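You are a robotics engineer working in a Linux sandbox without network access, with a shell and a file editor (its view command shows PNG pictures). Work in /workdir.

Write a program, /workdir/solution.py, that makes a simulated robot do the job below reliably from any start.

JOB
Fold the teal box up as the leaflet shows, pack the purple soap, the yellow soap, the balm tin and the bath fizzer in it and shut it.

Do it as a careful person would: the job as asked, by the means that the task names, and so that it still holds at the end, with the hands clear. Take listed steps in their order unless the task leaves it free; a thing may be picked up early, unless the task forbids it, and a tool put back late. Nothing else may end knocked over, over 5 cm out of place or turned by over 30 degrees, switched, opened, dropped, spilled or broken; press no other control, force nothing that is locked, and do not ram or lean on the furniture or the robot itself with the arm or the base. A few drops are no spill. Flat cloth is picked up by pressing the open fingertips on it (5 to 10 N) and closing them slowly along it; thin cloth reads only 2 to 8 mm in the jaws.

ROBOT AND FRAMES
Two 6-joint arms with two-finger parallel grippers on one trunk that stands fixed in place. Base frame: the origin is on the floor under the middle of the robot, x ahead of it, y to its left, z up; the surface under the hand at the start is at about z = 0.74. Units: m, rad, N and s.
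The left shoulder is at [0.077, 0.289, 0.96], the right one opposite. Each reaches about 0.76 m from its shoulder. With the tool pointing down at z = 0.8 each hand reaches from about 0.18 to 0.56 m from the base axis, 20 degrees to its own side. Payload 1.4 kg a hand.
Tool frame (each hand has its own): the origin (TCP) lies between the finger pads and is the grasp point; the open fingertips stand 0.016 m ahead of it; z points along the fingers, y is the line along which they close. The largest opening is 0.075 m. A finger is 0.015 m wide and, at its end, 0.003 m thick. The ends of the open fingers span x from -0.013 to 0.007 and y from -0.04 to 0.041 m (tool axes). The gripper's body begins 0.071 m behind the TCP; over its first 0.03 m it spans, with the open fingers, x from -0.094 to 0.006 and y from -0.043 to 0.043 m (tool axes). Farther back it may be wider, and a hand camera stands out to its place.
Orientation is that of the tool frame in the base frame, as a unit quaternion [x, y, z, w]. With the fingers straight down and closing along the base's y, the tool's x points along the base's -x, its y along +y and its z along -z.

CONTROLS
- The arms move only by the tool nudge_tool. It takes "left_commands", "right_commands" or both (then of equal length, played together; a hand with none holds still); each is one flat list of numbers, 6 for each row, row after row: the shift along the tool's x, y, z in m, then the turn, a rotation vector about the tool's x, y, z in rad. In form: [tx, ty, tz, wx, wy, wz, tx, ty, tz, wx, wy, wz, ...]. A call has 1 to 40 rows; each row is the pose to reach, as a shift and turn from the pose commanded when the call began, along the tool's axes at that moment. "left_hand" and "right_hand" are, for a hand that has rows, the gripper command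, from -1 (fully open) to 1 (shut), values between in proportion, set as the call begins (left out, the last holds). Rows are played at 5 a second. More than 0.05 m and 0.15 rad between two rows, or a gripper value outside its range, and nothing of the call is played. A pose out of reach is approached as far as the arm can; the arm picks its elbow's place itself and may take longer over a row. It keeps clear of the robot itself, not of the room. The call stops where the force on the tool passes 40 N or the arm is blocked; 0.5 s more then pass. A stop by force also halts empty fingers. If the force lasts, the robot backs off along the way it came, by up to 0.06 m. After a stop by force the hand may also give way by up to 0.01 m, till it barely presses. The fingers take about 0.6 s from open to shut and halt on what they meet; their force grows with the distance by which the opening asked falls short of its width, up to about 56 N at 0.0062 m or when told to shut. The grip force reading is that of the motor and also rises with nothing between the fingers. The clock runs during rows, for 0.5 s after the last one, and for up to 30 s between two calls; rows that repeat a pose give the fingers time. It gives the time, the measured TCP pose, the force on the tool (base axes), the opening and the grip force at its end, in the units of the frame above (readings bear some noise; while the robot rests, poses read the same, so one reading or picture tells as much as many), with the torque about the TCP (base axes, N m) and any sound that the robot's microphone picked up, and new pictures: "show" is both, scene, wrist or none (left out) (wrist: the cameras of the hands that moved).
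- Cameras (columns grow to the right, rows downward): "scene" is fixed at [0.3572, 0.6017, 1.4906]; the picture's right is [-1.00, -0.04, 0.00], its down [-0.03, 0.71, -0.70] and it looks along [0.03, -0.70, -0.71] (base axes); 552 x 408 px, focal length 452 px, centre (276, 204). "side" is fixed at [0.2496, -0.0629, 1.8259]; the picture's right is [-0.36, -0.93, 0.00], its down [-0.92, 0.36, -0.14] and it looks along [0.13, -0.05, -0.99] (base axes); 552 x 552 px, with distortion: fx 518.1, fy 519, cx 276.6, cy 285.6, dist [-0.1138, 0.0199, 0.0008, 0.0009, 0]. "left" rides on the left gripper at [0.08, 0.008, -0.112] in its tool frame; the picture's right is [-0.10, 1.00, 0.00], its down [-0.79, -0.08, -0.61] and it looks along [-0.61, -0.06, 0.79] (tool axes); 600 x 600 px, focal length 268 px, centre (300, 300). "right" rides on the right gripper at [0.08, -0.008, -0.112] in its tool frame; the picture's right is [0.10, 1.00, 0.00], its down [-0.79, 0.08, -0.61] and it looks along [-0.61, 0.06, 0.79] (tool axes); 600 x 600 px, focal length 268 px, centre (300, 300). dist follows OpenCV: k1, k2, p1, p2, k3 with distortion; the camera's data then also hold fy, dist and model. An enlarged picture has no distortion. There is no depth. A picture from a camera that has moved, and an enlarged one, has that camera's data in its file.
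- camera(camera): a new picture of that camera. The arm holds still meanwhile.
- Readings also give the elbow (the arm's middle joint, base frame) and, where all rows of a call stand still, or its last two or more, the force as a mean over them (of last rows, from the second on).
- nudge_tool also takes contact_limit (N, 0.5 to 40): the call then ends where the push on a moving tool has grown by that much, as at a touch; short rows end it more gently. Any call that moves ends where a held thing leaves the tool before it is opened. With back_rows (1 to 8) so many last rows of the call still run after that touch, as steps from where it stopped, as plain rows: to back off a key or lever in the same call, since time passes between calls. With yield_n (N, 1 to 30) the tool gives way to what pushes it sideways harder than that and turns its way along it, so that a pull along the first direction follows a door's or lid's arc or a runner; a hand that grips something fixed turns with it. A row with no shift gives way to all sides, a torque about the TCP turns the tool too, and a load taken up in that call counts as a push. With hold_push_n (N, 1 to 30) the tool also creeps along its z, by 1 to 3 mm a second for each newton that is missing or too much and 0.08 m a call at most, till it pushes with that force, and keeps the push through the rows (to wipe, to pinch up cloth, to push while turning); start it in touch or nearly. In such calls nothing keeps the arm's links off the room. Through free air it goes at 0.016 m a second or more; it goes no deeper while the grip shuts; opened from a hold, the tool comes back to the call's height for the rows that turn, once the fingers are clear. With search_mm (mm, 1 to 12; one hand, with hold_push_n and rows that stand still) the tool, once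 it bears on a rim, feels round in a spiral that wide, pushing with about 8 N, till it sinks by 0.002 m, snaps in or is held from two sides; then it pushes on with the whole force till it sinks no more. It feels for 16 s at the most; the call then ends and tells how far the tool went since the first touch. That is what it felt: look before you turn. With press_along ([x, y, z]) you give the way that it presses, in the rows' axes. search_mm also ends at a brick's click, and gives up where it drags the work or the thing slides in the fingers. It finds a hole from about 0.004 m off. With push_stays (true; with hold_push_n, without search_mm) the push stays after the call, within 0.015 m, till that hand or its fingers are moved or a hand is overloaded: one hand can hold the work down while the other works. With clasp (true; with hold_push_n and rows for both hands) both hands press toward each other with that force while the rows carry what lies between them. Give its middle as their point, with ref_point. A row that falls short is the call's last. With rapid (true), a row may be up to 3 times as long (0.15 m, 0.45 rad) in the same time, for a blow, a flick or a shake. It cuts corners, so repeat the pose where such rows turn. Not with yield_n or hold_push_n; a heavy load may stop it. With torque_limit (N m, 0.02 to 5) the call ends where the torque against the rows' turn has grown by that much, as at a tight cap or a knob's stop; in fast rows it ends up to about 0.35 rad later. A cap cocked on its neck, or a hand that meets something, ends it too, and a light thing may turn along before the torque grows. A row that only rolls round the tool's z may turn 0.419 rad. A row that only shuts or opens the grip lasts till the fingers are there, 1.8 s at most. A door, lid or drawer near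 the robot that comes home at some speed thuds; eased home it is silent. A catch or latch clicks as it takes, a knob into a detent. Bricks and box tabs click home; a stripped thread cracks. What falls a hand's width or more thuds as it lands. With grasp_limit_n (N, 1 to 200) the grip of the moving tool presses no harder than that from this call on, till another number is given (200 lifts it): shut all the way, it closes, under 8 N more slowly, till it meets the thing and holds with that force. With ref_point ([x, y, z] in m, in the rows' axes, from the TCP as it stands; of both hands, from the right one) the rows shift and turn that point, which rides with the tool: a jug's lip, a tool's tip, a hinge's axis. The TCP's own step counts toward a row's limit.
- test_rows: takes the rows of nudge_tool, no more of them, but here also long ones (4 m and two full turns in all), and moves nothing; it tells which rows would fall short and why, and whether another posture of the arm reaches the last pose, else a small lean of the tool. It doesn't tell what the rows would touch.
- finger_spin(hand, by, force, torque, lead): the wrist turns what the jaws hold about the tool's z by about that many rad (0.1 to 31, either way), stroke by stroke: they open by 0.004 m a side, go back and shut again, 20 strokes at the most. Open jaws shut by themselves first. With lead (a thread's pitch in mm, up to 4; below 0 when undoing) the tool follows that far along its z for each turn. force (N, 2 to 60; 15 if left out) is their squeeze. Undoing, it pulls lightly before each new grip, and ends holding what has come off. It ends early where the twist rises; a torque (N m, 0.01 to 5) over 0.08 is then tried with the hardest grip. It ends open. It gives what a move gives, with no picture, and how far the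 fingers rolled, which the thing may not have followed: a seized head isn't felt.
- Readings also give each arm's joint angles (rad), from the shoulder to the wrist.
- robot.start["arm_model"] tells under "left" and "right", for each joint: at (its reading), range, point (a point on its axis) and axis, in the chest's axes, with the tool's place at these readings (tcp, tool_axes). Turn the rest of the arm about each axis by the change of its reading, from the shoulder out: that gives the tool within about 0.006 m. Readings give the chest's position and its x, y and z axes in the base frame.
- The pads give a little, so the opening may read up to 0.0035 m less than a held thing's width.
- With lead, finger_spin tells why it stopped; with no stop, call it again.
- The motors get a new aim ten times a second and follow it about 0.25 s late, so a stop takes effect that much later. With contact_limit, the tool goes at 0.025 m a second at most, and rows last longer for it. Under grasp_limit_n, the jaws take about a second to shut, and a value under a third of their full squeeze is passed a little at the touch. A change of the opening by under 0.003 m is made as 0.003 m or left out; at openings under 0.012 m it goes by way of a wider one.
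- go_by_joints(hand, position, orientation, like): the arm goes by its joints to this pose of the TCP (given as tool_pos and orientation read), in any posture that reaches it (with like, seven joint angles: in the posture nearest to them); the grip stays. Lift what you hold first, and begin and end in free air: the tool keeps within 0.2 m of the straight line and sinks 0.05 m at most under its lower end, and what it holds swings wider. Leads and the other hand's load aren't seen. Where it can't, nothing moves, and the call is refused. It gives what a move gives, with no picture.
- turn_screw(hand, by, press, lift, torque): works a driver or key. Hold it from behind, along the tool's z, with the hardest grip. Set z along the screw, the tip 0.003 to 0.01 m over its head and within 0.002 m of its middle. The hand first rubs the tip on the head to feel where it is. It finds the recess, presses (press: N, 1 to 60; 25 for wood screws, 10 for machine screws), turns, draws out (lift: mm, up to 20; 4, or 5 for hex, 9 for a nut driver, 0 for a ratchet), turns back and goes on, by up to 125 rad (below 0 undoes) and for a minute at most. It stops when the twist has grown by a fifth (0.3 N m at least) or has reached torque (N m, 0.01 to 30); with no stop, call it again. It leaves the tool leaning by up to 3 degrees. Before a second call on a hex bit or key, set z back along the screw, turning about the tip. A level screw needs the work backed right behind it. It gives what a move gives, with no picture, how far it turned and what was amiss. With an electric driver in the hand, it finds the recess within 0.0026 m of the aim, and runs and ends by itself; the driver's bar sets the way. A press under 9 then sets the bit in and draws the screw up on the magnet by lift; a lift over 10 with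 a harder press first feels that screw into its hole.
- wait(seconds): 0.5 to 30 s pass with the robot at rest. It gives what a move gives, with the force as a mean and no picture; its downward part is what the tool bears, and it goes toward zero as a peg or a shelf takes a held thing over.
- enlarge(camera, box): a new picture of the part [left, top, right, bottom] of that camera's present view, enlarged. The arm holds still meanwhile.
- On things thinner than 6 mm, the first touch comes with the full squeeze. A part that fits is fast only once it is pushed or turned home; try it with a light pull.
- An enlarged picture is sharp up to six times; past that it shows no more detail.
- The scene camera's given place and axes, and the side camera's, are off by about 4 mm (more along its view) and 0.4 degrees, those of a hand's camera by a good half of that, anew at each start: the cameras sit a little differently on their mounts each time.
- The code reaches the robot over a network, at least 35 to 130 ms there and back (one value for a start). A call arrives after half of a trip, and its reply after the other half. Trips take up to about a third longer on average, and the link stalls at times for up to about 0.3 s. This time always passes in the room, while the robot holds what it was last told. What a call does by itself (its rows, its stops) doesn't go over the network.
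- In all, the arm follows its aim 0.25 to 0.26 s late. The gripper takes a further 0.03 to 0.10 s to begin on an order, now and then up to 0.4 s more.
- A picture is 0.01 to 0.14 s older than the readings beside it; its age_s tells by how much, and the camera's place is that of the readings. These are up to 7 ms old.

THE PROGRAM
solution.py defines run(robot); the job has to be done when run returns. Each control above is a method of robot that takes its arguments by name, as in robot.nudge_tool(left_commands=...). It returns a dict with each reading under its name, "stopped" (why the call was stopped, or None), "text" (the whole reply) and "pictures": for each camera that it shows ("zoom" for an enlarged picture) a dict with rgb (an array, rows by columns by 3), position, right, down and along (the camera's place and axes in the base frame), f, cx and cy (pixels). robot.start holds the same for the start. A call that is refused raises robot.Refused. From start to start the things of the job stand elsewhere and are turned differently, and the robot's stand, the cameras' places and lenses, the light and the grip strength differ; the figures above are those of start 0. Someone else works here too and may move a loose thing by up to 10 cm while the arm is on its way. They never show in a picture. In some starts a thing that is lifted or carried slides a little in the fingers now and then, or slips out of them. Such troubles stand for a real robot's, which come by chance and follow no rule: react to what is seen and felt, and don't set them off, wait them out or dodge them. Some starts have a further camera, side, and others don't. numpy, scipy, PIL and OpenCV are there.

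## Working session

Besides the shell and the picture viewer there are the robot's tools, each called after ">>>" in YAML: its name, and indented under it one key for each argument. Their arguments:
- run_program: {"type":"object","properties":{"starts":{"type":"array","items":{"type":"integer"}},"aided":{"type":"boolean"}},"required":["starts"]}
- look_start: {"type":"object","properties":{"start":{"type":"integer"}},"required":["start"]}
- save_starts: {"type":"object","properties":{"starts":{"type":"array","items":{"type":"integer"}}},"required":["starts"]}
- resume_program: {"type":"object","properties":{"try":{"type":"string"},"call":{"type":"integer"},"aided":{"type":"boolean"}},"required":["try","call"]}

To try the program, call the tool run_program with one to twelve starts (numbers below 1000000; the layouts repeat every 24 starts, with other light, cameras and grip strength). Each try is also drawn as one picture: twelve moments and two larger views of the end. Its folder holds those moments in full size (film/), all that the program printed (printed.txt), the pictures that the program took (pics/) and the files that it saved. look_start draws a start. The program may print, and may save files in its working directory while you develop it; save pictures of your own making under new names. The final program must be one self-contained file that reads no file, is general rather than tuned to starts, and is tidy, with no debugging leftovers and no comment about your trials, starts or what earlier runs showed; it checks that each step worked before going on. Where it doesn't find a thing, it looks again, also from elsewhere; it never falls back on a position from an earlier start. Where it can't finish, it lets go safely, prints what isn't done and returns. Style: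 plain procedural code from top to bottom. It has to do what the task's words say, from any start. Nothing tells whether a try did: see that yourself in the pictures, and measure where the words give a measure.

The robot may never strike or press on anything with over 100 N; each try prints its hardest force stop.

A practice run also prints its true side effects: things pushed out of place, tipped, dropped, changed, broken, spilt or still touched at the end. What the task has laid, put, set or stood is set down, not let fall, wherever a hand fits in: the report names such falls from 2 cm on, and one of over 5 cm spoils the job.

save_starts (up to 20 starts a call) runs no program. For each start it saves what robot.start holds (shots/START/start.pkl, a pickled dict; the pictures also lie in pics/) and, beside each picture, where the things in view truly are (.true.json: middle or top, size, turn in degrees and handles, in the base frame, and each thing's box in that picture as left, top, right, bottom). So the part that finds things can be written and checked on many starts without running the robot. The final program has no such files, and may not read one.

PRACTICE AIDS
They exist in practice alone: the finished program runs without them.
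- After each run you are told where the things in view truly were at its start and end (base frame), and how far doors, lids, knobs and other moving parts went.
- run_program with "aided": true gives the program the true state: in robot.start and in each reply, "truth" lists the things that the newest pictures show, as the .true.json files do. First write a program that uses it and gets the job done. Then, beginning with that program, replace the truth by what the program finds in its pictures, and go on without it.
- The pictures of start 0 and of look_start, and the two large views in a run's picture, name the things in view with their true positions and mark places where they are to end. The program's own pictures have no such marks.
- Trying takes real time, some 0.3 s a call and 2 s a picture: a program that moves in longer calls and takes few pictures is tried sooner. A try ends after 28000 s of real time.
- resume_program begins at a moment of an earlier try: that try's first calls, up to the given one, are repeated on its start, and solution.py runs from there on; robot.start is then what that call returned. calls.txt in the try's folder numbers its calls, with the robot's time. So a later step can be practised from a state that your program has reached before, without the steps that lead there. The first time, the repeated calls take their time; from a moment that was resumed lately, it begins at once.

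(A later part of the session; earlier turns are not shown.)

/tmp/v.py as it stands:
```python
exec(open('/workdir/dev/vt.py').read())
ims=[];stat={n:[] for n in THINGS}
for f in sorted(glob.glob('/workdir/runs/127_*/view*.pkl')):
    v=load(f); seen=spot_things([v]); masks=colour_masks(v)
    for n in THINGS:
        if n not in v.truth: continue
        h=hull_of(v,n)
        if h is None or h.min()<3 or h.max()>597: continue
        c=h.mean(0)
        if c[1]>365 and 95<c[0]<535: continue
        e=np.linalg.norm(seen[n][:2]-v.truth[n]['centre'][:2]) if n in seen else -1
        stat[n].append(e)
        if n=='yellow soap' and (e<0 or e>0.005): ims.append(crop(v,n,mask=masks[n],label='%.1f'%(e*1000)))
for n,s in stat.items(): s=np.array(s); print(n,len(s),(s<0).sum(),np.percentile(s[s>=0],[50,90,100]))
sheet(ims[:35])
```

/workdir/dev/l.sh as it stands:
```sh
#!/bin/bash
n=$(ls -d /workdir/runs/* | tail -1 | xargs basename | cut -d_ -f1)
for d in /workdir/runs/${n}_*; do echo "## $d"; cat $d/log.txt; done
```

>>> run_program:
  starts: [12,13,14,16,17,21,22,23]
  aided: true

```text
start 12: the program ran to its end; ended at 171 s after 135 calls; force stops 0; side effects: none; picture: runs/131_start12/film.png
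truly, at the start (base frame, m): teal box middle [0.4, -0.106, 0.741], turned -92.0 degrees; purple soap middle [0.371, 0.138, 0.751], turned -145.0 degrees; teal box inside top [0.401, -0.106, 0.743], turned -92.0 degrees; yellow soap middle [0.506, -0.304, 0.751], turned 7.0 degrees; balm tin middle [0.455, 0.1, 0.75], turned 163.0 degrees; bath fizzer middle [0.246, -0.308, 0.752], turned 136.0 degrees; teal box left front ear middle [0.303, 0.011, 0.741], turned to -0.0 degrees (shut 90.0, open 0.0); teal box right front ear middle [0.296, -0.215, 0.741], turned to -0.0 degrees (shut 90.0, open 0.0); teal box right side middle [0.396, -0.219, 0.741], turned to 0.0 degrees (shut 90.0, open 0.0); teal box left side middle [0.403, 0.008, 0.741], turned to 0.0 degrees (shut 90.0, open 0.0); teal box wall top middle [0.277, -0.102, 0.741], turned to -0.0 degrees (shut 90.0, open 0.0); teal box inner wall middle [0.252, -0.101, 0.741], turned to 0.0 degrees (shut 90.0, open 0.0); teal box front wall middle [0.301, -0.102, 0.741], turned to -0.0 degrees (shut 90.0, open 0.0); teal box right back ear middle [0.494, -0.221, 0.741], turned to 0.0 degrees (shut 90.0, open 0.0); teal box left back ear middle [0.501, 0.004, 0.741], turned to 0.0 degrees (shut 90.0, open 0.0); teal box back wall middle [0.498, -0.109, 0.741], turned to -0.0 degrees (shut 90.0, open 0.0)
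truly, at the end (base frame, m): teal box middle [0.384, 0.062, 0.742], turned -88.0 degrees; purple soap middle [0.333, 0.441, 0.751], turned -150.0 degrees; teal box inside top [0.386, 0.062, 0.743], turned -88.0 degrees; yellow soap middle [0.339, -0.459, 0.751], turned -31.0 degrees; balm tin middle [0.426, 0.443, 0.75], turned -137.0 degrees; bath fizzer middle [0.338, -0.355, 0.752], turned 78.0 degrees; teal box left front ear middle [0.279, 0.171, 0.742], turned to 0.0 degrees (shut 90.0, open 0.0); teal box front wall middle [0.286, 0.058, 0.742], turned to 0.0 degrees (shut 90.0, open 0.0); teal box left side middle [0.379, 0.175, 0.742], turned to -0.0 degrees (shut 90.0, open 0.0); teal box wall top middle [0.261, 0.057, 0.742], turned to -0.0 degrees (shut 90.0, open 0.0); teal box right front ear middle [0.288, -0.055, 0.742], turned to 0.0 degrees (shut 90.0, open 0.0); teal box inner wall middle [0.236, 0.056, 0.742], turned to -0.0 degrees (shut 90.0, open 0.0); teal box right side middle [0.388, -0.051, 0.742], turned to 0.0 degrees (shut 90.0, open 0.0); teal box left back ear middle [0.477, 0.178, 0.742], turned to 0.1 degrees (shut 90.0, open 0.0); teal box back wall middle [0.482, 0.066, 0.741], turned to -0.0 degrees (shut 90.0, open 0.0); teal box right back ear middle [0.486, -0.047, 0.742], turned to 0.1 degrees (shut 90.0, open 0.0)
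truly, parts that move: teal box left front ear turns from 90 (shut) to 0 (open) degrees: -0 at the start, -0 to -0 on the way, 0 at the end; teal box right front ear turns from 90 (shut) to 0 (open) degrees: -0 at the start, -0 to -0 on the way, 0 at the end; teal box right side turns from 90 (shut) to 0 (open) degrees: 0 at the start, 0 to 0.1 on the way, 0 at the end; teal box left side turns from 90 (shut) to 0 (open) degrees: 0 at the start, 0 to 0 on the way, -0 at the end; teal box wall top turns from 90 (shut) to 0 (open) degrees: -0 at the start, -0 to -0 on the way, -0 at the end; teal box inner wall turns from 90 (shut) to 0 (open) degrees: 0 at the start, 0 to 0 on the way, -0 at the end; teal box front wall turns from 90 (shut) to 0 (open) degrees: -0 at the start, -0 to -0 on the way, 0 at the end; teal box right back ear turns from 90 (shut) to 0 (open) degrees: 0 at the start, 0 to 0.1 on the way, 0.1 at the end

start 13: the program ran to its end; ended at 148 s after 118 calls; force stops 0; side effects: none; picture: runs/131_start13/film.png
truly, at the start (base frame, m): teal box middle [0.436, -0.09, 0.741], turned -87.0 degrees; purple soap middle [0.436, 0.165, 0.751], turned -26.0 degrees; teal box inside top [0.438, -0.09, 0.743], turned -87.0 degrees; yellow soap middle [0.437, -0.319, 0.751], turned 88.0 degrees; balm tin middle [0.674, 0.156, 0.75], turned 65.0 degrees; bath fizzer middle [0.377, -0.403, 0.752], turned -91.0 degrees; teal box right front ear middle [0.341, -0.208, 0.741], turned to -0.0 degrees (shut 90.0, open 0.0); teal box left front ear middle [0.33, 0.018, 0.741], turned to -0.0 degrees (shut 90.0, open 0.0); teal box right side middle [0.441, -0.204, 0.741], turned to 0.0 degrees (shut 90.0, open 0.0); teal box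 front wall middle [0.338, -0.095, 0.741], turned to -0.0 degrees (shut 90.0, open 0.0); teal box wall top middle [0.313, -0.096, 0.741], turned to -0.0 degrees (shut 90.0, open 0.0); teal box inner wall middle [0.288, -0.097, 0.741], turned to 0.0 degrees (shut 90.0, open 0.0); teal box left side middle [0.431, 0.023, 0.741], turned to 0.0 degrees (shut 90.0, open 0.0); teal box right back ear middle [0.539, -0.199, 0.741], turned to 0.0 degrees (shut 90.0, open 0.0); teal box back wall middle [0.534, -0.086, 0.741], turned to -0.0 degrees (shut 90.0, open 0.0); teal box left back ear middle [0.528, 0.027, 0.741], turned to 0.0 degrees (shut 90.0, open 0.0)
truly, at the end (base frame, m): teal box middle [0.391, 0.051, 0.742], turned -92.0 degrees; purple soap middle [0.341, 0.438, 0.751], turned 30.0 degrees; teal box inside top [0.393, 0.051, 0.743], turned -92.0 degrees; yellow soap middle [0.326, -0.462, 0.751], turned 149.0 degrees; balm tin middle [0.439, 0.436, 0.75], turned 104.0 degrees; bath fizzer middle [0.327, -0.358, 0.752], turned -79.0 degrees; teal box left front ear middle [0.295, 0.167, 0.742], turned to 0.0 degrees (shut 90.0, open 0.0); teal box front wall middle [0.293, 0.054, 0.742], turned to 0.0 degrees (shut 90.0, open 0.0); teal box right front ear middle [0.287, -0.059, 0.742], turned to 0.0 degrees (shut 90.0, open 0.0); teal box wall top middle [0.268, 0.055, 0.742], turned to -0.0 degrees (shut 90.0, open 0.0); teal box left side middle [0.396, 0.164, 0.741], turned to -0.0 degrees (shut 90.0, open 0.0); teal box inner wall middle [0.244, 0.056, 0.742], turned to -0.0 degrees (shut 90.0, open 0.0); teal box right side middle [0.387, -0.063, 0.742], turned to 0.0 degrees (shut 90.0, open 0.0); teal box left back ear middle [0.493, 0.16,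 0.742], turned to 0.1 degrees (shut 90.0, open 0.0); teal box right back ear middle [0.485, -0.066, 0.742], turned to 0.1 degrees (shut 90.0, open 0.0); teal box back wall middle [0.49, 0.047, 0.742], turned to 0.0 degrees (shut 90.0, open 0.0)
truly, parts that move: teal box right front ear turns from 90 (shut) to 0 (open) degrees: -0 at the start, -0 to -0 on the way, 0 at the end; teal box left front ear turns from 90 (shut) to 0 (open) degrees: -0 at the start, -0 to -0 on the way, 0 at the end; teal box right side turns from 90 (shut) to 0 (open) degrees: 0 at the start, 0 to 0 on the way, 0 at the end; teal box front wall turns from 90 (shut) to 0 (open) degrees: -0 at the start, -0 to -0 on the way, 0 at the end; teal box wall top turns from 90 (shut) to 0 (open) degrees: -0 at the start, -0 to -0 on the way, -0 at the end; teal box inner wall turns from 90 (shut) to 0 (open) degrees: 0 at the start, 0 to 0 on the way, -0 at the end; teal box left side turns from 90 (shut) to 0 (open) degrees: 0 at the start, 0 to 0 on the way, -0 at the end; teal box right back ear turns from 90 (shut) to 0 (open) degrees: 0 at the start, 0 to 0.1 on the way, 0.1 at the end

start 14: the program ran to its end; ended at 304 s after 242 calls; force stops 0; side effects: none; picture: runs/131_start14/film.png
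truly, at the start (base frame, m): teal box middle [0.529, 0.013, 0.741], turned 72.0 degrees; purple soap middle [0.451, 0.296, 0.751], turned -144.0 degrees; teal box inside top [0.527, 0.014, 0.743], turned 72.0 degrees; yellow soap middle [0.291, -0.194, 0.751], turned 176.0 degrees; balm tin middle [0.581, 0.203, 0.75], turned -158.0 degrees; bath fizzer middle [0.497, -0.196, 0.752], turned 80.0 degrees; teal box left back ear middle [0.401, -0.063, 0.741], turned to 0.0 degrees (shut 90.0, open 0.0); teal box lid flap middle [0.263, 0.101, 0.741], turned to 0.0 degrees (shut 90.0, open 0.0); teal box lid middle [0.348, 0.074, 0.741], turned to 0.0 degrees (shut 90.0, open 0.0); teal box left lid wing middle [0.312, -0.024, 0.741], turned to 0.0 degrees (shut 90.0, open 0.0); teal box left side middle [0.493, -0.094, 0.741], turned to 0.0 degrees (shut 90.0, open 0.0); teal box right lid wing middle [0.377, 0.173, 0.741], turned to 0.0 degrees (shut 90.0, open 0.0); teal box back wall middle [0.436, 0.044, 0.741], turned to -0.0 degrees (shut 90.0, open 0.0); teal box right back ear middle [0.472, 0.151, 0.741], turned to 0.0 degrees (shut 90.0, open 0.0); teal box left front ear middle [0.589, -0.126, 0.741], turned to -0.0 degrees (shut 90.0, open 0.0); teal box right side middle [0.565, 0.121, 0.741], turned to 0.0 degrees (shut 90.0, open 0.0)
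truly, at the end (base frame, m): teal box middle [0.372, 0.062, 0.742], turned -85.0 degrees; purple soap middle [0.321, 0.442, 0.751], turned -150.0 degrees; teal box inside top [0.373, 0.062, 0.743], turned -85.0 degrees; yellow soap middle [0.325, -0.458, 0.751], turned 150.0 degrees; balm tin middle [0.413, 0.438, 0.75], turned -118.0 degrees; bath fizzer middle [0.322, -0.357, 0.752], turned -11.0 degrees; teal box left front ear middle [0.263, 0.166, 0.742], turned to 0.0 degrees (shut 90.0, open 0.0); teal box left side middle [0.363, 0.175, 0.742], turned to 0.0 degrees (shut 90.0, open 0.0); teal box right front ear middle [0.281, -0.059, 0.742], turned to 0.0 degrees (shut 90.0, open 0.0); teal box front wall middle [0.274, 0.054, 0.742], turned to 0.0 degrees (shut 90.0, open 0.0); teal box wall top middle [0.249, 0.052, 0.742], turned to -0.0 degrees (shut 90.0, open 0.0); teal box inner wall middle [0.225, 0.05, 0.742], turned to -0.0 degrees (shut 90.0, open 0.0); teal box right side middle [0.381, -0.051, 0.742], turned to 0.0 degrees (shut 90.0, open 0.0); teal box left back ear middle [0.46, 0.182, 0.742], turned to 0.0 degrees (shut 90.0, open 0.0); teal box back wall middle [0.47, 0.07, 0.742], turned to 0.0 degrees (shut 90.0, open 0.0); teal box right back ear middle [0.478, -0.043, 0.742], turned to 0.3 degrees (shut 90.0, open 0.0)
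truly, parts that move: teal box left back ear turns from 90 (shut) to 0 (open) degrees: 0 at the start, 0 to 0 on the way, 0 at the end; teal box lid flap turns from 90 (shut) to 0 (open) degrees: 0 at the start, 0 to 0 on the way, 0 at the end; teal box lid turns from 90 (shut) to 0 (open) degrees: 0 at the start, 0 to 0 on the way, -0 at the end; teal box left lid wing turns from 90 (shut) to 0 (open) degrees: 0 at the start, 0 to 0.1 on the way, 0.1 at the end; teal box left side turns from 90 (shut) to 0 (open) degrees: 0 at the start, 0 to 0 on the way, 0 at the end; teal box right lid wing turns from 90 (shut) to 0 (open) degrees: 0 at the start, 0 to 0.1 on the way, 0.1 at the end; teal box back wall turns from 90 (shut) to 0 (open) degrees: -0 at the start, -0 to -0 on the way, 0 at the end; teal box right back ear turns from 90 (shut) to 0 (open) degrees: 0 at the start, 0 to 0.3 on the way, 0.3 at the end

start 16: the program ran to its end; ended at 153 s after 126 calls; force stops 0; side effects: none; picture: runs/131_start16/film.png
truly, at the start (base frame, m): teal box middle [0.45, -0.14, 0.741], turned -100.0 degrees; purple soap middle [0.57, 0.192, 0.751], turned 80.0 degrees; teal box inside top [0.452, -0.14, 0.743], turned -100.0 degrees; yellow soap middle [0.459, -0.355, 0.751], turned -158.0 degrees; balm tin middle [0.474, 0.092, 0.75], turned -99.0 degrees; bath fizzer middle [0.45, -0.506, 0.752], turned 76.0 degrees; teal box right front ear middle [0.331, -0.233, 0.741], turned to -0.0 degrees (shut 90.0, open 0.0); teal box right side middle [0.43, -0.251, 0.741], turned to 0.0 degrees (shut 90.0, open 0.0); teal box wall top middle [0.329, -0.118, 0.741], turned to -0.0 degrees (shut 90.0, open 0.0); teal box inner wall middle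 [0.305, -0.114, 0.741], turned to 0.0 degrees (shut 90.0, open 0.0); teal box front wall middle [0.353, -0.122, 0.741], turned to -0.0 degrees (shut 90.0, open 0.0); teal box right back ear middle [0.526, -0.268, 0.741], turned to 0.0 degrees (shut 90.0, open 0.0); teal box left front ear middle [0.371, -0.011, 0.741], turned to -0.0 degrees (shut 90.0, open 0.0); teal box back wall middle [0.547, -0.157, 0.741], turned to -0.0 degrees (shut 90.0, open 0.0); teal box left side middle [0.47, -0.028, 0.741], turned to 0.0 degrees (shut 90.0, open 0.0); teal box right lid wing middle [0.623, -0.275, 0.741], turned to 0.0 degrees (shut 90.0, open 0.0)
truly, at the end (base frame, m): teal box middle [0.389, 0.057, 0.742], turned -94.0 degrees; purple soap middle [0.334, 0.437, 0.751], turned 119.0 degrees; teal box inside top [0.391, 0.056, 0.743], turned -94.0 degrees; yellow soap middle [0.326, -0.461, 0.751], turned 149.0 degrees; balm tin middle [0.429, 0.438, 0.75], turned -32.0 degrees; bath fizzer middle [0.323, -0.358, 0.752], turned 161.0 degrees; teal box left front ear middle [0.297, 0.176, 0.742], turned to 0.0 degrees (shut 90.0, open 0.0); teal box front wall middle [0.291, 0.063, 0.742], turned to 0.0 degrees (shut 90.0, open 0.0); teal box wall top middle [0.267, 0.065, 0.742], turned to 0.0 degrees (shut 90.0, open 0.0); teal box inner wall middle [0.242, 0.067, 0.742], turned to 0.0 degrees (shut 90.0, open 0.0); teal box right front ear middle [0.282, -0.049, 0.742], turned to 0.0 degrees (shut 90.0, open 0.0); teal box left side middle [0.397, 0.17, 0.741], turned to -0.0 degrees (shut 90.0, open 0.0); teal box right side middle [0.382, -0.056, 0.742], turned to 0.0 degrees (shut 90.0, open 0.0); teal box left back ear middle [0.495, 0.163, 0.742], turned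 to 0.0 degrees (shut 90.0, open 0.0); teal box right back ear middle [0.479, -0.063, 0.742], turned to 0.1 degrees (shut 90.0, open 0.0); teal box back wall middle [0.487, 0.05, 0.742], turned to 0.0 degrees (shut 90.0, open 0.0)
truly, parts that move: teal box right front ear turns from 90 (shut) to 0 (open) degrees: -0 at the start, -0 to -0 on the way, 0 at the end; teal box right side turns from 90 (shut) to 0 (open) degrees: 0 at the start, 0 to 0 on the way, 0 at the end; teal box wall top turns from 90 (shut) to 0 (open) degrees: -0 at the start, -0 to -0 on the way, 0 at the end; teal box inner wall turns from 90 (shut) to 0 (open) degrees: 0 at the start, 0 to 0 on the way, 0 at the end; teal box front wall turns from 90 (shut) to 0 (open) degrees: -0 at the start, -0 to -0 on the way, 0 at the end; teal box right back ear turns from 90 (shut) to 0 (open) degrees: 0 at the start, 0 to 0.1 on the way, 0.1 at the end; teal box left front ear turns from 90 (shut) to 0 (open) degrees: -0 at the start, -0 to 0.1 on the way, 0 at the end; teal box back wall turns from 90 (shut) to 0 (open) degrees: -0 at the start, -0 to -0 on the way, 0 at the end

start 17: the program ran to its end; ended at 171 s after 136 calls; force stops 0; side effects: none; picture: runs/131_start17/film.png
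truly, at the start (base frame, m): teal box middle [0.331, -0.127, 0.741], turned -67.0 degrees; purple soap middle [0.245, 0.113, 0.751], turned -143.0 degrees; teal box inside top [0.333, -0.127, 0.743], turned -67.0 degrees; yellow soap middle [0.316, -0.412, 0.751], turned -83.0 degrees; balm tin middle [0.395, 0.201, 0.75], turned -34.0 degrees; bath fizzer middle [0.465, -0.37, 0.752], turned -128.0 degrees; teal box left side middle [0.287, -0.023, 0.741], turned to 0.0 degrees (shut 90.0, open 0.0); teal box right front ear middle [0.283, -0.27, 0.741], turned to -0.0 degrees (shut 90.0, open 0.0); teal box left back ear middle [0.377, 0.015, 0.741], turned to 0.0 degrees (shut 90.0, open 0.0); teal box right side middle [0.375, -0.231, 0.741], turned to 0.0 degrees (shut 90.0, open 0.0); teal box left front ear middle [0.195, -0.062, 0.741], turned to -0.0 degrees (shut 90.0, open 0.0); teal box right back ear middle [0.465, -0.193, 0.741], turned to 0.0 degrees (shut 90.0, open 0.0); teal box back wall middle [0.422, -0.089, 0.741], turned to -0.0 degrees (shut 90.0, open 0.0); teal box left lid wing middle [0.47, 0.043, 0.741], turned to 0.0 degrees (shut 90.0, open 0.0); teal box front wall middle [0.241, -0.166, 0.741], turned to -0.0 degrees (shut 90.0, open 0.0); teal box wall top middle [0.218, -0.175, 0.741], turned to -0.0 degrees (shut 90.0, open 0.0)
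truly, at the end (base frame, m): teal box middle [0.383, 0.064, 0.742], turned -88.0 degrees; purple soap middle [0.434, 0.44, 0.751], turned 149.0 degrees; teal box inside top [0.385, 0.064, 0.743], turned -88.0 degrees; yellow soap middle [0.334, -0.358, 0.751], turned 180.0 degrees; balm tin middle [0.336, 0.443, 0.75], turned 14.0 degrees; bath fizzer middle [0.331, -0.456, 0.752], turned -77.0 degrees; teal box left front ear middle [0.279, 0.173, 0.742], turned to 0.1 degrees (shut 90.0, open 0.0); teal box right front ear middle [0.287, -0.053, 0.742], turned to 0.0 degrees (shut 90.0, open 0.0); teal box front wall middle [0.285, 0.06, 0.742], turned to 0.0 degrees (shut 90.0, open 0.0); teal box left side middle [0.379, 0.177, 0.741], turned to -0.0 degrees (shut 90.0, open 0.0); teal box wall top middle [0.26, 0.059, 0.742], turned to 0.0 degrees (shut 90.0, open 0.0); teal box inner wall middle [0.236, 0.059, 0.742], turned to 0.0 degrees (shut 90.0, open 0.0); teal box right side middle [0.387, -0.049, 0.742], turned to 0.0 degrees (shut 90.0, open 0.0); teal box left back ear middle [0.477, 0.18, 0.742], turned to 0.0 degrees (shut 90.0, open 0.0); teal box back wall middle [0.481, 0.067, 0.742], turned to 0.0 degrees (shut 90.0, open 0.0); teal box right back ear middle [0.485, -0.045, 0.742], turned to 0.0 degrees (shut 90.0, open 0.0)
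truly, parts that move: teal box left side turns from 90 (shut) to 0 (open) degrees: 0 at the start, 0 to 0 on the way, -0 at the end; teal box right front ear turns from 90 (shut) to 0 (open) degrees: -0 at the start, -0 to -0 on the way, 0 at the end; teal box left back ear turns from 90 (shut) to 0 (open) degrees: 0 at the start, 0 to 0 on the way, 0 at the end; teal box right side turns from 90 (shut) to 0 (open) degrees: 0 at the start, 0 to 0 on the way, 0 at the end; teal box left front ear turns from 90 (shut) to 0 (open) degrees: -0 at the start, -0 to 0.1 on the way, 0.1 at the end; teal box right back ear turns from 90 (shut) to 0 (open) degrees: 0 at the start, 0 to 0 on the way, 0 at the end; teal box back wall turns from 90 (shut) to 0 (open) degrees: -0 at the start, -0 to -0 on the way, 0 at the end; teal box left lid wing turns from 90 (shut) to 0 (open) degrees: 0 at the start, 0 to 0 on the way, 0 at the end

start 21: the program ran to its end; ended at 195 s after 167 calls; force stops 0; side effects: none; picture: runs/131_start21/film.png
truly, at the start (base frame, m): teal box middle [0.323, 0.097, 0.741], turned -52.0 degrees; purple soap middle [0.249, 0.316, 0.751], turned 91.0 degrees; teal box inside top [0.325, 0.098, 0.743], turned -52.0 degrees; yellow soap middle [0.478, -0.157, 0.751], turned -135.0 degrees; balm tin middle [0.454, 0.442, 0.75], turned -12.0 degrees; bath fizzer middle [0.372, -0.169, 0.752], turned -153.0 degrees; teal box front wall middle [0.246, 0.036, 0.741], turned to -0.0 degrees (shut 90.0, open 0.0); teal box wall top middle [0.226, 0.021, 0.741], turned to -0.0 degrees (shut 90.0, open 0.0); teal box inner wall middle [0.207, 0.006, 0.741], turned to 0.0 degrees (shut 90.0, open 0.0); teal box right front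 ear middle [0.314, -0.054, 0.741], turned to -0.0 degrees (shut 90.0, open 0.0); teal box right side middle [0.393, 0.008, 0.741], turned to 0.0 degrees (shut 90.0, open 0.0); teal box left back ear middle [0.33, 0.246, 0.741], turned to 0.0 degrees (shut 90.0, open 0.0); teal box left side middle [0.253, 0.186, 0.741], turned to 0.0 degrees (shut 90.0, open 0.0); teal box left front ear middle [0.175, 0.124, 0.741], turned to -0.0 degrees (shut 90.0, open 0.0); teal box left lid wing middle [0.412, 0.298, 0.741], turned to 0.0 degrees (shut 90.0, open 0.0); teal box back wall middle [0.4, 0.158, 0.741], turned to -0.0 degrees (shut 90.0, open 0.0)
truly, at the end (base frame, m): teal box middle [0.379, 0.052, 0.742], turned -86.0 degrees; purple soap middle [0.34, 0.433, 0.751], turned 28.0 degrees; teal box inside top [0.381, 0.053, 0.743], turned -86.0 degrees; yellow soap middle [0.314, -0.464, 0.751], turned 148.0 degrees; balm tin middle [0.454, 0.442, 0.75], turned -12.0 degrees; bath fizzer middle [0.321, -0.368, 0.752], turned -156.0 degrees; teal box left front ear middle [0.27, 0.157, 0.742], turned to 0.0 degrees (shut 90.0, open 0.0); teal box left side middle [0.37, 0.165, 0.742], turned to 0.0 degrees (shut 90.0, open 0.0); teal box right front ear middle [0.288, -0.068, 0.742], turned to 0.0 degrees (shut 90.0, open 0.0); teal box front wall middle [0.281, 0.045, 0.742], turned to 0.0 degrees (shut 90.0, open 0.0); teal box wall top middle [0.256, 0.043, 0.742], turned to -0.0 degrees (shut 90.0, open 0.0); teal box inner wall middle [0.232, 0.041, 0.742], turned to -0.0 degrees (shut 90.0, open 0.0); teal box right side middle [0.388, -0.06, 0.742], turned to 0.0 degrees (shut 90.0, open 0.0); teal box left back ear middle [0.467, 0.173, 0.742], turned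 to 0.0 degrees (shut 90.0, open 0.0); teal box back wall middle [0.477, 0.06, 0.742], turned to 0.0 degrees (shut 90.0, open 0.0); teal box right back ear middle [0.485, -0.053, 0.742], turned to 0.0 degrees (shut 90.0, open 0.0)
truly, parts that move: teal box front wall turns from 90 (shut) to 0 (open) degrees: -0 at the start, -0 to -0 on the way, 0 at the end; teal box wall top turns from 90 (shut) to 0 (open) degrees: -0 at the start, -0 to -0 on the way, -0 at the end; teal box inner wall turns from 90 (shut) to 0 (open) degrees: 0 at the start, 0 to 0 on the way, -0 at the end; teal box right front ear turns from 90 (shut) to 0 (open) degrees: -0 at the start, -0 to -0 on the way, 0 at the end; teal box right side turns from 90 (shut) to 0 (open) degrees: 0 at the start, 0 to 0 on the way, 0 at the end; teal box left back ear turns from 90 (shut) to 0 (open) degrees: 0 at the start, 0 to 0 on the way, 0 at the end; teal box left side turns from 90 (shut) to 0 (open) degrees: 0 at the start, 0 to 0 on the way, 0 at the end; teal box left front ear turns from 90 (shut) to 0 (open) degrees: -0 at the start, -0 to -0 on the way, 0 at the end

start 22: the program ran to its end; ended at 318 s after 247 calls; force stops 0; side effects: none; picture: runs/131_start22/film.png
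truly, at the start (base frame, m): teal box middle [0.493, -0.039, 0.741], turned 95.0 degrees; purple soap middle [0.308, 0.168, 0.751], turned -86.0 degrees; teal box inside top [0.491, -0.04, 0.743], turned 95.0 degrees; yellow soap middle [0.3, -0.373, 0.751], turned 18.0 degrees; balm tin middle [0.232, 0.152, 0.75], turned -123.0 degrees; bath fizzer middle [0.563, -0.273, 0.752], turned 70.0 degrees; teal box right lid wing middle [0.291, 0.047, 0.741], turned to 0.0 degrees (shut 90.0, open 0.0); teal box right back ear middle [0.386, 0.065, 0.741], turned to 0.0 degrees (shut 90.0, open 0.0); teal box left back ear middle [0.406, -0.16, 0.741], turned to 0.0 degrees (shut 90.0, open 0.0); teal box left lid wing middle [0.309, -0.159, 0.741], turned to 0.0 degrees (shut 90.0, open 0.0); teal box lid middle [0.303, -0.056, 0.741], turned to 0.0 degrees (shut 90.0, open 0.0); teal box left side middle [0.503, -0.152, 0.741], turned to 0.0 degrees (shut 90.0, open 0.0); teal box back wall middle [0.395, -0.048, 0.741], turned to -0.0 degrees (shut 90.0, open 0.0); teal box right side middle [0.483, 0.073, 0.741], turned to 0.0 degrees (shut 90.0, open 0.0); teal box lid flap middle [0.214, -0.064, 0.741], turned to 0.0 degrees (shut 90.0, open 0.0); teal box left front ear middle [0.603, -0.143, 0.741], turned to -0.0 degrees (shut 90.0, open 0.0)
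truly, at the end (base frame, m): teal box middle [0.395, 0.066, 0.742], turned -85.0 degrees; purple soap middle [0.333, 0.439, 0.751], turned 32.0 degrees; teal box inside top [0.397, 0.066, 0.743], turned -85.0 degrees; yellow soap middle [0.347, -0.354, 0.751], turned 1.0 degrees; balm tin middle [0.43, 0.443, 0.75], turned -92.0 degrees; bath fizzer middle [0.347, -0.454, 0.752], turned -45.0 degrees; teal box left front ear middle [0.285, 0.169, 0.742], turned to 0.0 degrees (shut 90.0, open 0.0); teal box right front ear middle [0.306, -0.056, 0.742], turned to 0.0 degrees (shut 90.0, open 0.0); teal box front wall middle [0.297, 0.057, 0.742], turned to 0.0 degrees (shut 90.0, open 0.0); teal box left side middle [0.385, 0.179, 0.742], turned to 0.0 degrees (shut 90.0, open 0.0); teal box wall top middle [0.272, 0.055, 0.742], turned to -0.0 degrees (shut 90.0, open 0.0); teal box inner wall middle [0.248, 0.052, 0.742], turned to -0.0 degrees (shut 90.0, open 0.0); teal box right side middle [0.405, -0.047, 0.742], turned to 0.0 degrees (shut 90.0, open 0.0); teal box left back ear middle [0.482, 0.187, 0.742], turned to 0.0 degrees (shut 90.0, open 0.0); teal box back wall middle [0.493, 0.075, 0.742], turned to -0.0 degrees (shut 90.0, open 0.0); teal box right back ear middle [0.503, -0.038, 0.742], turned to 0.1 degrees (shut 90.0, open 0.0)
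truly, parts that move: teal box right lid wing turns from 90 (shut) to 0 (open) degrees: 0 at the start, 0 to 0.1 on the way, 0.1 at the end; teal box right back ear turns from 90 (shut) to 0 (open) degrees: 0 at the start, 0 to 0.1 on the way, 0.1 at the end; teal box left back ear turns from 90 (shut) to 0 (open) degrees: 0 at the start, 0 to 0 on the way, 0 at the end; teal box left lid wing turns from 90 (shut) to 0 (open) degrees: 0 at the start, 0 to 0.1 on the way, 0.1 at the end; teal box lid turns from 90 (shut) to 0 (open) degrees: 0 at the start, 0 to 0 on the way, 0 at the end; teal box left side turns from 90 (shut) to 0 (open) degrees: 0 at the start, 0 to 0 on the way, 0 at the end; teal box back wall turns from 90 (shut) to 0 (open) degrees: -0 at the start, -0 to -0 on the way, -0 at the end; teal box right side turns from 90 (shut) to 0 (open) degrees: 0 at the start, 0 to 0 on the way, 0 at the end

start 23: the program ran to its end; ended at 140 s after 118 calls; force stops 0; side effects: none; picture: runs/131_start23/film.png
truly, at the start (base frame, m): teal box middle [0.401, 0.146, 0.741], turned -91.0 degrees; purple soap middle [0.282, 0.376, 0.751], turned 52.0 degrees; teal box inside top [0.402, 0.146, 0.743], turned -91.0 degrees; yellow soap middle [0.435, -0.123, 0.751], turned 0.0 degrees; balm tin middle [0.382, 0.371, 0.75], turned -11.0 degrees; bath fizzer middle [0.299, -0.161, 0.752], turned -36.0 degrees; teal box left front ear middle [0.302, 0.261, 0.741], turned to -0.0 degrees (shut 90.0, open 0.0); teal box right front ear middle [0.299, 0.035, 0.741], turned to -0.0 degrees (shut 90.0, open 0.0); teal box left side middle [0.402, 0.26, 0.741], turned to 0.0 degrees (shut 90.0, open 0.0); teal box front wall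 middle [0.302, 0.148, 0.741], turned to -0.0 degrees (shut 90.0, open 0.0); teal box wall top middle [0.278, 0.148, 0.741], turned to -0.0 degrees (shut 90.0, open 0.0); teal box inner wall middle [0.253, 0.148, 0.741], turned to 0.0 degrees (shut 90.0, open 0.0); teal box right side middle [0.399, 0.033, 0.741], turned to 0.0 degrees (shut 90.0, open 0.0); teal box left back ear middle [0.5, 0.258, 0.741], turned to 0.0 degrees (shut 90.0, open 0.0); teal box back wall middle [0.499, 0.145, 0.741], turned to -0.0 degrees (shut 90.0, open 0.0); teal box right back ear middle [0.497, 0.032, 0.741], turned to 0.0 degrees (shut 90.0, open 0.0)
truly, at the end (base frame, m): teal box middle [0.399, 0.074, 0.742], turned -84.0 degrees; purple soap middle [0.328, 0.444, 0.751], turned 32.0 degrees; teal box inside top [0.401, 0.074, 0.743], turned -84.0 degrees; yellow soap middle [0.357, -0.449, 0.751], turned -28.0 degrees; balm tin middle [0.422, 0.449, 0.75], turned 8.0 degrees; bath fizzer middle [0.357, -0.351, 0.752], turned -74.0 degrees; teal box left front ear middle [0.288, 0.176, 0.742], turned to 0.0 degrees (shut 90.0, open 0.0); teal box front wall middle [0.302, 0.064, 0.742], turned to 0.0 degrees (shut 90.0, open 0.0); teal box right front ear middle [0.311, -0.049, 0.742], turned to 0.0 degrees (shut 90.0, open 0.0); teal box wall top middle [0.277, 0.061, 0.742], turned to -0.0 degrees (shut 90.0, open 0.0); teal box left side middle [0.387, 0.187, 0.742], turned to 0.0 degrees (shut 90.0, open 0.0); teal box inner wall middle [0.252, 0.058, 0.742], turned to -0.0 degrees (shut 90.0, open 0.0); teal box right side middle [0.411, -0.039, 0.742], turned to 0.0 degrees (shut 90.0, open 0.0); teal box left back ear middle [0.484, 0.197, 0.742], turned to 0.0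 degrees (shut 90.0, open 0.0); teal box back wall middle [0.497, 0.084, 0.742], turned to -0.0 degrees (shut 90.0, open 0.0); teal box right back ear middle [0.508, -0.028, 0.742], turned to 0.0 degrees (shut 90.0, open 0.0)
truly, parts that move: teal box left front ear turns from 90 (shut) to 0 (open) degrees: -0 at the start, -0 to -0 on the way, 0 at the end; teal box right front ear turns from 90 (shut) to 0 (open) degrees: -0 at the start, -0 to -0 on the way, 0 at the end; teal box left side turns from 90 (shut) to 0 (open) degrees: 0 at the start, 0 to 0 on the way, 0 at the end; teal box front wall turns from 90 (shut) to 0 (open) degrees: -0 at the start, -0 to -0 on the way, 0 at the end; teal box wall top turns from 90 (shut) to 0 (open) degrees: -0 at the start, -0 to -0 on the way, -0 at the end; teal box inner wall turns from 90 (shut) to 0 (open) degrees: 0 at the start, 0 to 0 on the way, -0 at the end; teal box right side turns from 90 (shut) to 0 (open) degrees: 0 at the start, 0 to 0 on the way, 0 at the end; teal box left back ear turns from 90 (shut) to 0 (open) degrees: 0 at the start, 0 to 0 on the way, 0 at the end
```

```bash
cd /workdir; dev/l.sh | grep "##\|!!\|slide\|calibrated\|Failed:" | grep -v "LOOK True\|heard: click" | cut -c1-230
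```

```text
## /workdir/runs/131_start12
22 calibrated [ 0.3956 -0.1071 -0.0369] [np.float64(1.0), np.float64(1.0), np.float64(1.0), np.float64(1.0), np.float64(1.0), np.float64(1.0), np.float64(1.0), np.float64(1.0), np.float64(1.0), np.float64(1.0), np.float64(1.0), np
30 !!FAILED park ['bath fizzer'] the bath fizzer is not where it was seen
41 !!FAILED park ['bath fizzer'] the bath fizzer is not where it was seen
141 slide [ 0.3973 -0.1068 -0.0374] [0.385 0.065 0.   ] 0.04 20
157 slide [0.383  0.0339 0.0335] [0.385 0.065 0.   ] 0.04 20
## /workdir/runs/131_start13
22 calibrated [ 0.4351 -0.0858  0.0639] [np.float64(1.0), np.float64(1.0), np.float64(1.0), np.float64(1.0), np.float64(1.0), np.float64(1.0), np.float64(1.0), np.float64(1.0), np.float64(1.0), np.float64(1.0), np.float64(1.0), np
118 slide [ 0.4376 -0.0863  0.062 ] [0.385 0.065 0.   ] 0.0 20
134 slide [0.3972 0.034  0.0028] [0.385 0.065 0.   ] 0.04 20
## /workdir/runs/131_start14
22 calibrated [ 0.397   0.0571 -0.3717] [np.float64(0.98), np.float64(0.98), np.float64(0.98), np.float64(0.99), np.float64(0.97), np.float64(0.98), np.float64(0.95), np.float64(0.99), np.float64(0.93), np.float64(0.99), np.float6
22 calibrated [0.5381 0.012  2.8223] [np.float64(1.0), np.float64(1.0), np.float64(1.0), np.float64(1.0), np.float64(1.0), np.float64(1.0), np.float64(1.0), np.float64(1.0), np.float64(1.0), np.float64(1.0), np.float64(1.0), np.fl
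120 slide [0.5379 0.0115 2.8212] [0.418  0.0974 2.8212] 0.07 20
136 slide [0.4375 0.085  2.8666] [0.3972 0.0739 2.0166] 0.04 20
152 slide [0.4176 0.0752 2.4017] [0.3792 0.07   1.5517] 0.04 20
167 slide [0.3991 0.0668 2.0559] [0.3657 0.0726 1.2059] 0.04 20
182 slide [0.3802 0.0633 1.7763] [0.356  0.078  0.9263] 0.04 20
197 slide [0.3662 0.0645 1.5414] [0.3492 0.0845 0.6914] 0.04 20
212 slide [0.3549 0.0663 1.3087] [0.3441 0.0923 0.4587] 0.04 20
227 slide [0.3464 0.0705 1.0715] [0.341  0.1012 0.2215] 0.04 20
240 !!FAILED place_box [] the box could not be brought into reach
246 slide [0.337  0.0775 0.7827] [0.385 0.065 0.   ] 0.04 20
262 slide [0.3582 0.0561 0.4383] [0.385 0.065 0.   ] 0.04 20
276 slide [0.3664 0.0542 0.2483] [0.385 0.065 0.   ] 0.04 20
290 slide [0.3759 0.0586 0.143 ] [0.385 0.065 0.   ] 0.04 20
## /workdir/runs/131_start16
22 calibrated [ 0.4505 -0.138  -0.1684] [np.float64(1.0), np.float64(1.0), np.float64(1.0), np.float64(1.0), np.float64(1.0), np.float64(1.0), np.float64(1.0), np.float64(1.0), np.float64(1.0), np.float64(1.0), np.float64(1.0), np
124 slide [ 0.4522 -0.1376 -0.1689] [0.385 0.065 0.   ] -0.04 20
139 slide [ 0.395   0.0188 -0.1578] [0.385 0.065 0.   ] 0.04 20
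## /workdir/runs/131_start17
21 calibrated [ 0.3275 -0.1289  0.4025] [np.float64(1.0), np.float64(1.0), np.float64(1.0), np.float64(1.0), np.float64(1.0), np.float64(1.0), np.float64(1.0), np.float64(1.0), np.float64(1.0), np.float64(1.0), np.float64(1.0), np
31 !!FAILED park ['yellow soap'] the yellow soap is not where it was seen
43 !!FAILED park ['yellow soap'] the yellow soap is not where it was seen
142 slide [ 0.3274 -0.129   0.404 ] [0.385 0.065 0.   ] 0.04 20
158 slide [0.3666 0.0308 0.1074] [0.385 0.065 0.   ] 0.04 20
## /workdir/runs/131_start21
22 calibrated [0.3197 0.104  0.6892] [np.float64(1.0), np.float64(1.0), np.float64(1.0), np.float64(1.0), np.float64(1.0), np.float64(1.0), np.float64(1.0), np.float64(1.0), np.float64(1.0), np.float64(1.0), np.float64(1.0), np.fl
53 !!UNSEEN bath fizzer
56 !!FAILED park ['bath fizzer'] the bath fizzer is not where it was seen
80 !!UNSEEN bath fizzer
111 slide [0.3209 0.1038 0.6892] [0.385 0.065 0.   ] 0.04 20
127 slide [0.3523 0.0647 0.3632] [0.385 0.065 0.   ] 0.04 20
141 slide [0.3628 0.0596 0.2608] [0.385 0.065 0.   ] 0.04 20
154 slide [0.3671 0.0587 0.2023] [0.385 0.065 0.   ] 0.04 20
168 slide [0.3714 0.0583 0.1666] [0.385 0.065 0.   ] 0.04 20
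182 slide [0.3746 0.0601 0.131 ] [0.385 0.065 0.   ] 0.04 20
## /workdir/runs/131_start22
22 calibrated [ 0.3291 -0.0532  0.071 ] [np.float64(0.97), np.float64(0.97), np.float64(0.98), np.float64(0.97), np.float64(0.98), np.float64(0.97), np.float64(0.99), np.float64(0.98), np.float64(0.99), np.float64(0.97), np.float6
22 calibrated [ 0.4832 -0.0459  3.2104] [np.float64(1.0), np.float64(1.0), np.float64(1.0), np.float64(1.0), np.float64(1.0), np.float64(1.0), np.float64(1.0), np.float64(1.0), np.float64(1.0), np.float64(1.0), np.float64(1.0), np
131 slide [ 0.4843 -0.0451  3.21  ] [0.4199 0.1127 3.21  ] 0.04 20
147 slide [0.4344 0.0827 3.2414] [0.4093 0.0827 2.3914] 0.04 20
162 slide [0.4176 0.0832 2.7474] [0.3928 0.0721 1.8974] 0.04 20
177 slide [0.3982 0.077  2.3656] [0.3778 0.0701 1.5156] 0.04 20
192 slide [0.3883 0.071  2.0653] [0.3661 0.0725 1.2153] 0.04 20
208 slide [0.3803 0.0681 1.7642] [0.3556 0.0783 0.9142] 0.04 20
223 slide [0.3645 0.0665 1.4779] [0.3476 0.0865 0.6279] 0.04 20
238 slide [0.3539 0.0686 1.1913] [0.3423 0.0966 0.3413] 0.04 20
251 !!FAILED place_box [] the box could not be brought into reach
258 slide [0.3426 0.0748 0.9263] [0.385 0.065 0.   ] 0.04 20
274 slide [0.3656 0.0523 0.4999] [0.385 0.065 0.   ] 0.04 20
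289 slide [0.3727 0.0526 0.3135] [0.385 0.065 0.   ] 0.04 20
303 slide [0.3794 0.0561 0.1896] [0.385 0.065 0.   ] 0.04 20
## /workdir/runs/131_start23
22 calibrated [ 0.3968  0.1385 -0.0499] [np.float64(1.0), np.float64(1.0), np.float64(1.0), np.float64(1.0), np.float64(1.0), np.float64(1.0), np.float64(1.0), np.float64(1.0), np.float64(1.0), np.float64(0.98), np.float64(1.0), n
113 slide [ 0.3968  0.1394 -0.0524] [0.385 0.065 0.   ] 0.0 20
127 slide [0.392  0.0823 0.0597] [0.385 0.065 0.   ] 0.04 20
```

```bash
cd /workdir; sed -i 's/127_\*/131_*/' /tmp/v.py; sed -i "s/if n=='yellow soap' and (e<0 or e>0.005)/if e<0 and int(f[-7:-4])>16/" /tmp/v.py; python3 /tmp/v.py
```

```text
purple soap 97 18 [0.0061 0.0108 0.0166]
yellow soap 99 29 [0.0092 0.0187 0.027 ]
balm tin 104 25 [0.0059 0.0141 0.0216]
bath fizzer 100 28 [0.0086 0.0191 0.025 ]
```

View /tmp/s.png

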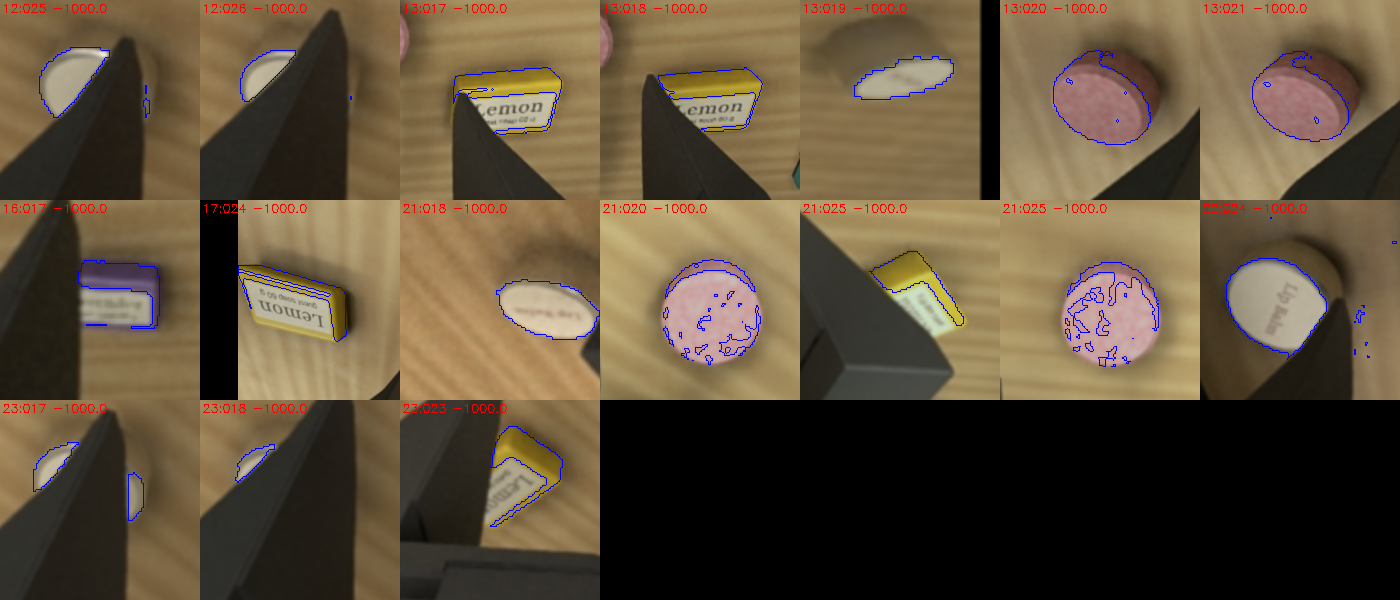

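```bash
cd /workdir; dev/l.sh | grep "calibrated" | sed 's/np.float64//g; s/[()]//g' | cut -c1-260; grep checkpoint runs/131_*/log.txt
```

```text
22 calibrated [ 0.3956 -0.1071 -0.0369] [1.0, 1.0, 1.0, 1.0, 1.0, 1.0, 1.0, 1.0, 1.0, 1.0, 1.0, 1.0, 1.0, 1.0, 1.0, 1.0] [157, 147, 95, 90, 80, 96, 98, 162, 239, 147, 223, 128, 151, 195, 91, 177]
22 calibrated [ 0.4351 -0.0858  0.0639] [1.0, 1.0, 1.0, 1.0, 1.0, 1.0, 1.0, 1.0, 1.0, 1.0, 1.0, 1.0, 1.0, 1.0, 1.0, 1.0] [155, 165, 86, 86, 82, 118, 93, 163, 244, 154, 179, 157, 156, 200, 89, 183]
22 calibrated [ 0.397   0.0571 -0.3717] [0.98, 0.98, 0.98, 0.99, 0.97, 0.98, 0.95, 0.99, 0.93, 0.99, 0.99, 0.98, 0.97, 0.97, 0.96, 0.98] [38, 56, 30, 29, 18, 21, 51, 27, 95, 66, 66, 52, 32, 38, 27, 22]
22 calibrated [0.5381 0.012  2.8223] [1.0, 1.0, 1.0, 1.0, 1.0, 1.0, 1.0, 1.0, 1.0, 1.0, 1.0, 1.0, 1.0, 1.0, 1.0, 1.0] [191, 209, 124, 120, 149, 122, 167, 112, 222, 227, 170, 208, 187, 174, 210, 117]
22 calibrated [ 0.4505 -0.138  -0.1684] [1.0, 1.0, 1.0, 1.0, 1.0, 1.0, 1.0, 1.0, 1.0, 1.0, 1.0, 1.0, 1.0, 1.0, 1.0, 1.0] [132, 124, 92, 70, 84, 98, 103, 127, 243, 121, 217, 148, 164, 197, 116, 142]
21 calibrated [ 0.3275 -0.1289  0.4025] [1.0, 1.0, 1.0, 1.0, 1.0, 1.0, 1.0, 1.0, 1.0, 1.0, 1.0, 0.99, 1.0, 1.0, 1.0, 1.0] [163, 191, 84, 106, 120, 161, 97, 195, 274, 157, 226, 125, 147, 168, 97, 181]
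22 calibrated [0.3197 0.104  0.6892] [1.0, 1.0, 1.0, 1.0, 1.0, 1.0, 1.0, 1.0, 1.0, 1.0, 1.0, 1.0, 1.0, 1.0, 1.0, 1.0] [204, 172, 120, 71, 155, 98, 126, 59, 117, 222, 107, 188, 161, 101, 100, 95]
22 calibrated [ 0.3291 -0.0532  0.071 ] [0.97, 0.97, 0.98, 0.97, 0.98, 0.97, 0.99, 0.98, 0.99, 0.97, 0.98, 0.97, 0.97, 0.97, 0.99, 0.96] [47, 49, 35, 41, 24, 29, 34, 33, 65, 93, 62, 29, 43, 32, 14, 34]
22 calibrated [ 0.4832 -0.0459  3.2104] [1.0, 1.0, 1.0, 1.0, 1.0, 1.0, 1.0, 1.0, 1.0, 1.0, 1.0, 1.0, 1.0, 1.0, 1.0, 0.99] [200, 193, 122, 148, 112, 136, 90, 140, 245, 238, 199, 126, 150, 176, 77, 176]
22 calibrated [ 0.3968  0.1385 -0.0499] [1.0, 1.0, 1.0, 1.0, 1.0, 1.0, 1.0, 1.0, 1.0, 0.98, 1.0, 0.93, 1.0, 1.0, 1.0, 1.0] [162, 78, 90, 59, 104, 72, 136, 101, 122, 202, 100, 167, 188, 146, 143, 76]
runs/131_start12/log.txt:140 == checkpoint cleared call 105
runs/131_start12/log.txt:170 == checkpoint placed call 135
runs/131_start13/log.txt:117 == checkpoint cleared call 88
runs/131_start13/log.txt:147 == checkpoint placed call 118
runs/131_start14/log.txt:119 == checkpoint cleared call 88
runs/131_start14/log.txt:303 == checkpoint placed call 242
runs/131_start16/log.txt:123 == checkpoint cleared call 96
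runs/131_start16/log.txt:152 == checkpoint placed call 126
runs/131_start17/log.txt:141 == checkpoint cleared call 106
runs/131_start17/log.txt:171 == checkpoint placed call 136
runs/131_start21/log.txt:110 == checkpoint cleared call 89
runs/131_start21/log.txt:195 == checkpoint placed call 167
runs/131_start22/log.txt:130 == checkpoint cleared call 93
runs/131_start22/log.txt:317 == checkpoint placed call 247
runs/131_start23/log.txt:112 == checkpoint cleared call 88
runs/131_start23/log.txt:140 == checkpoint placed call 118
```

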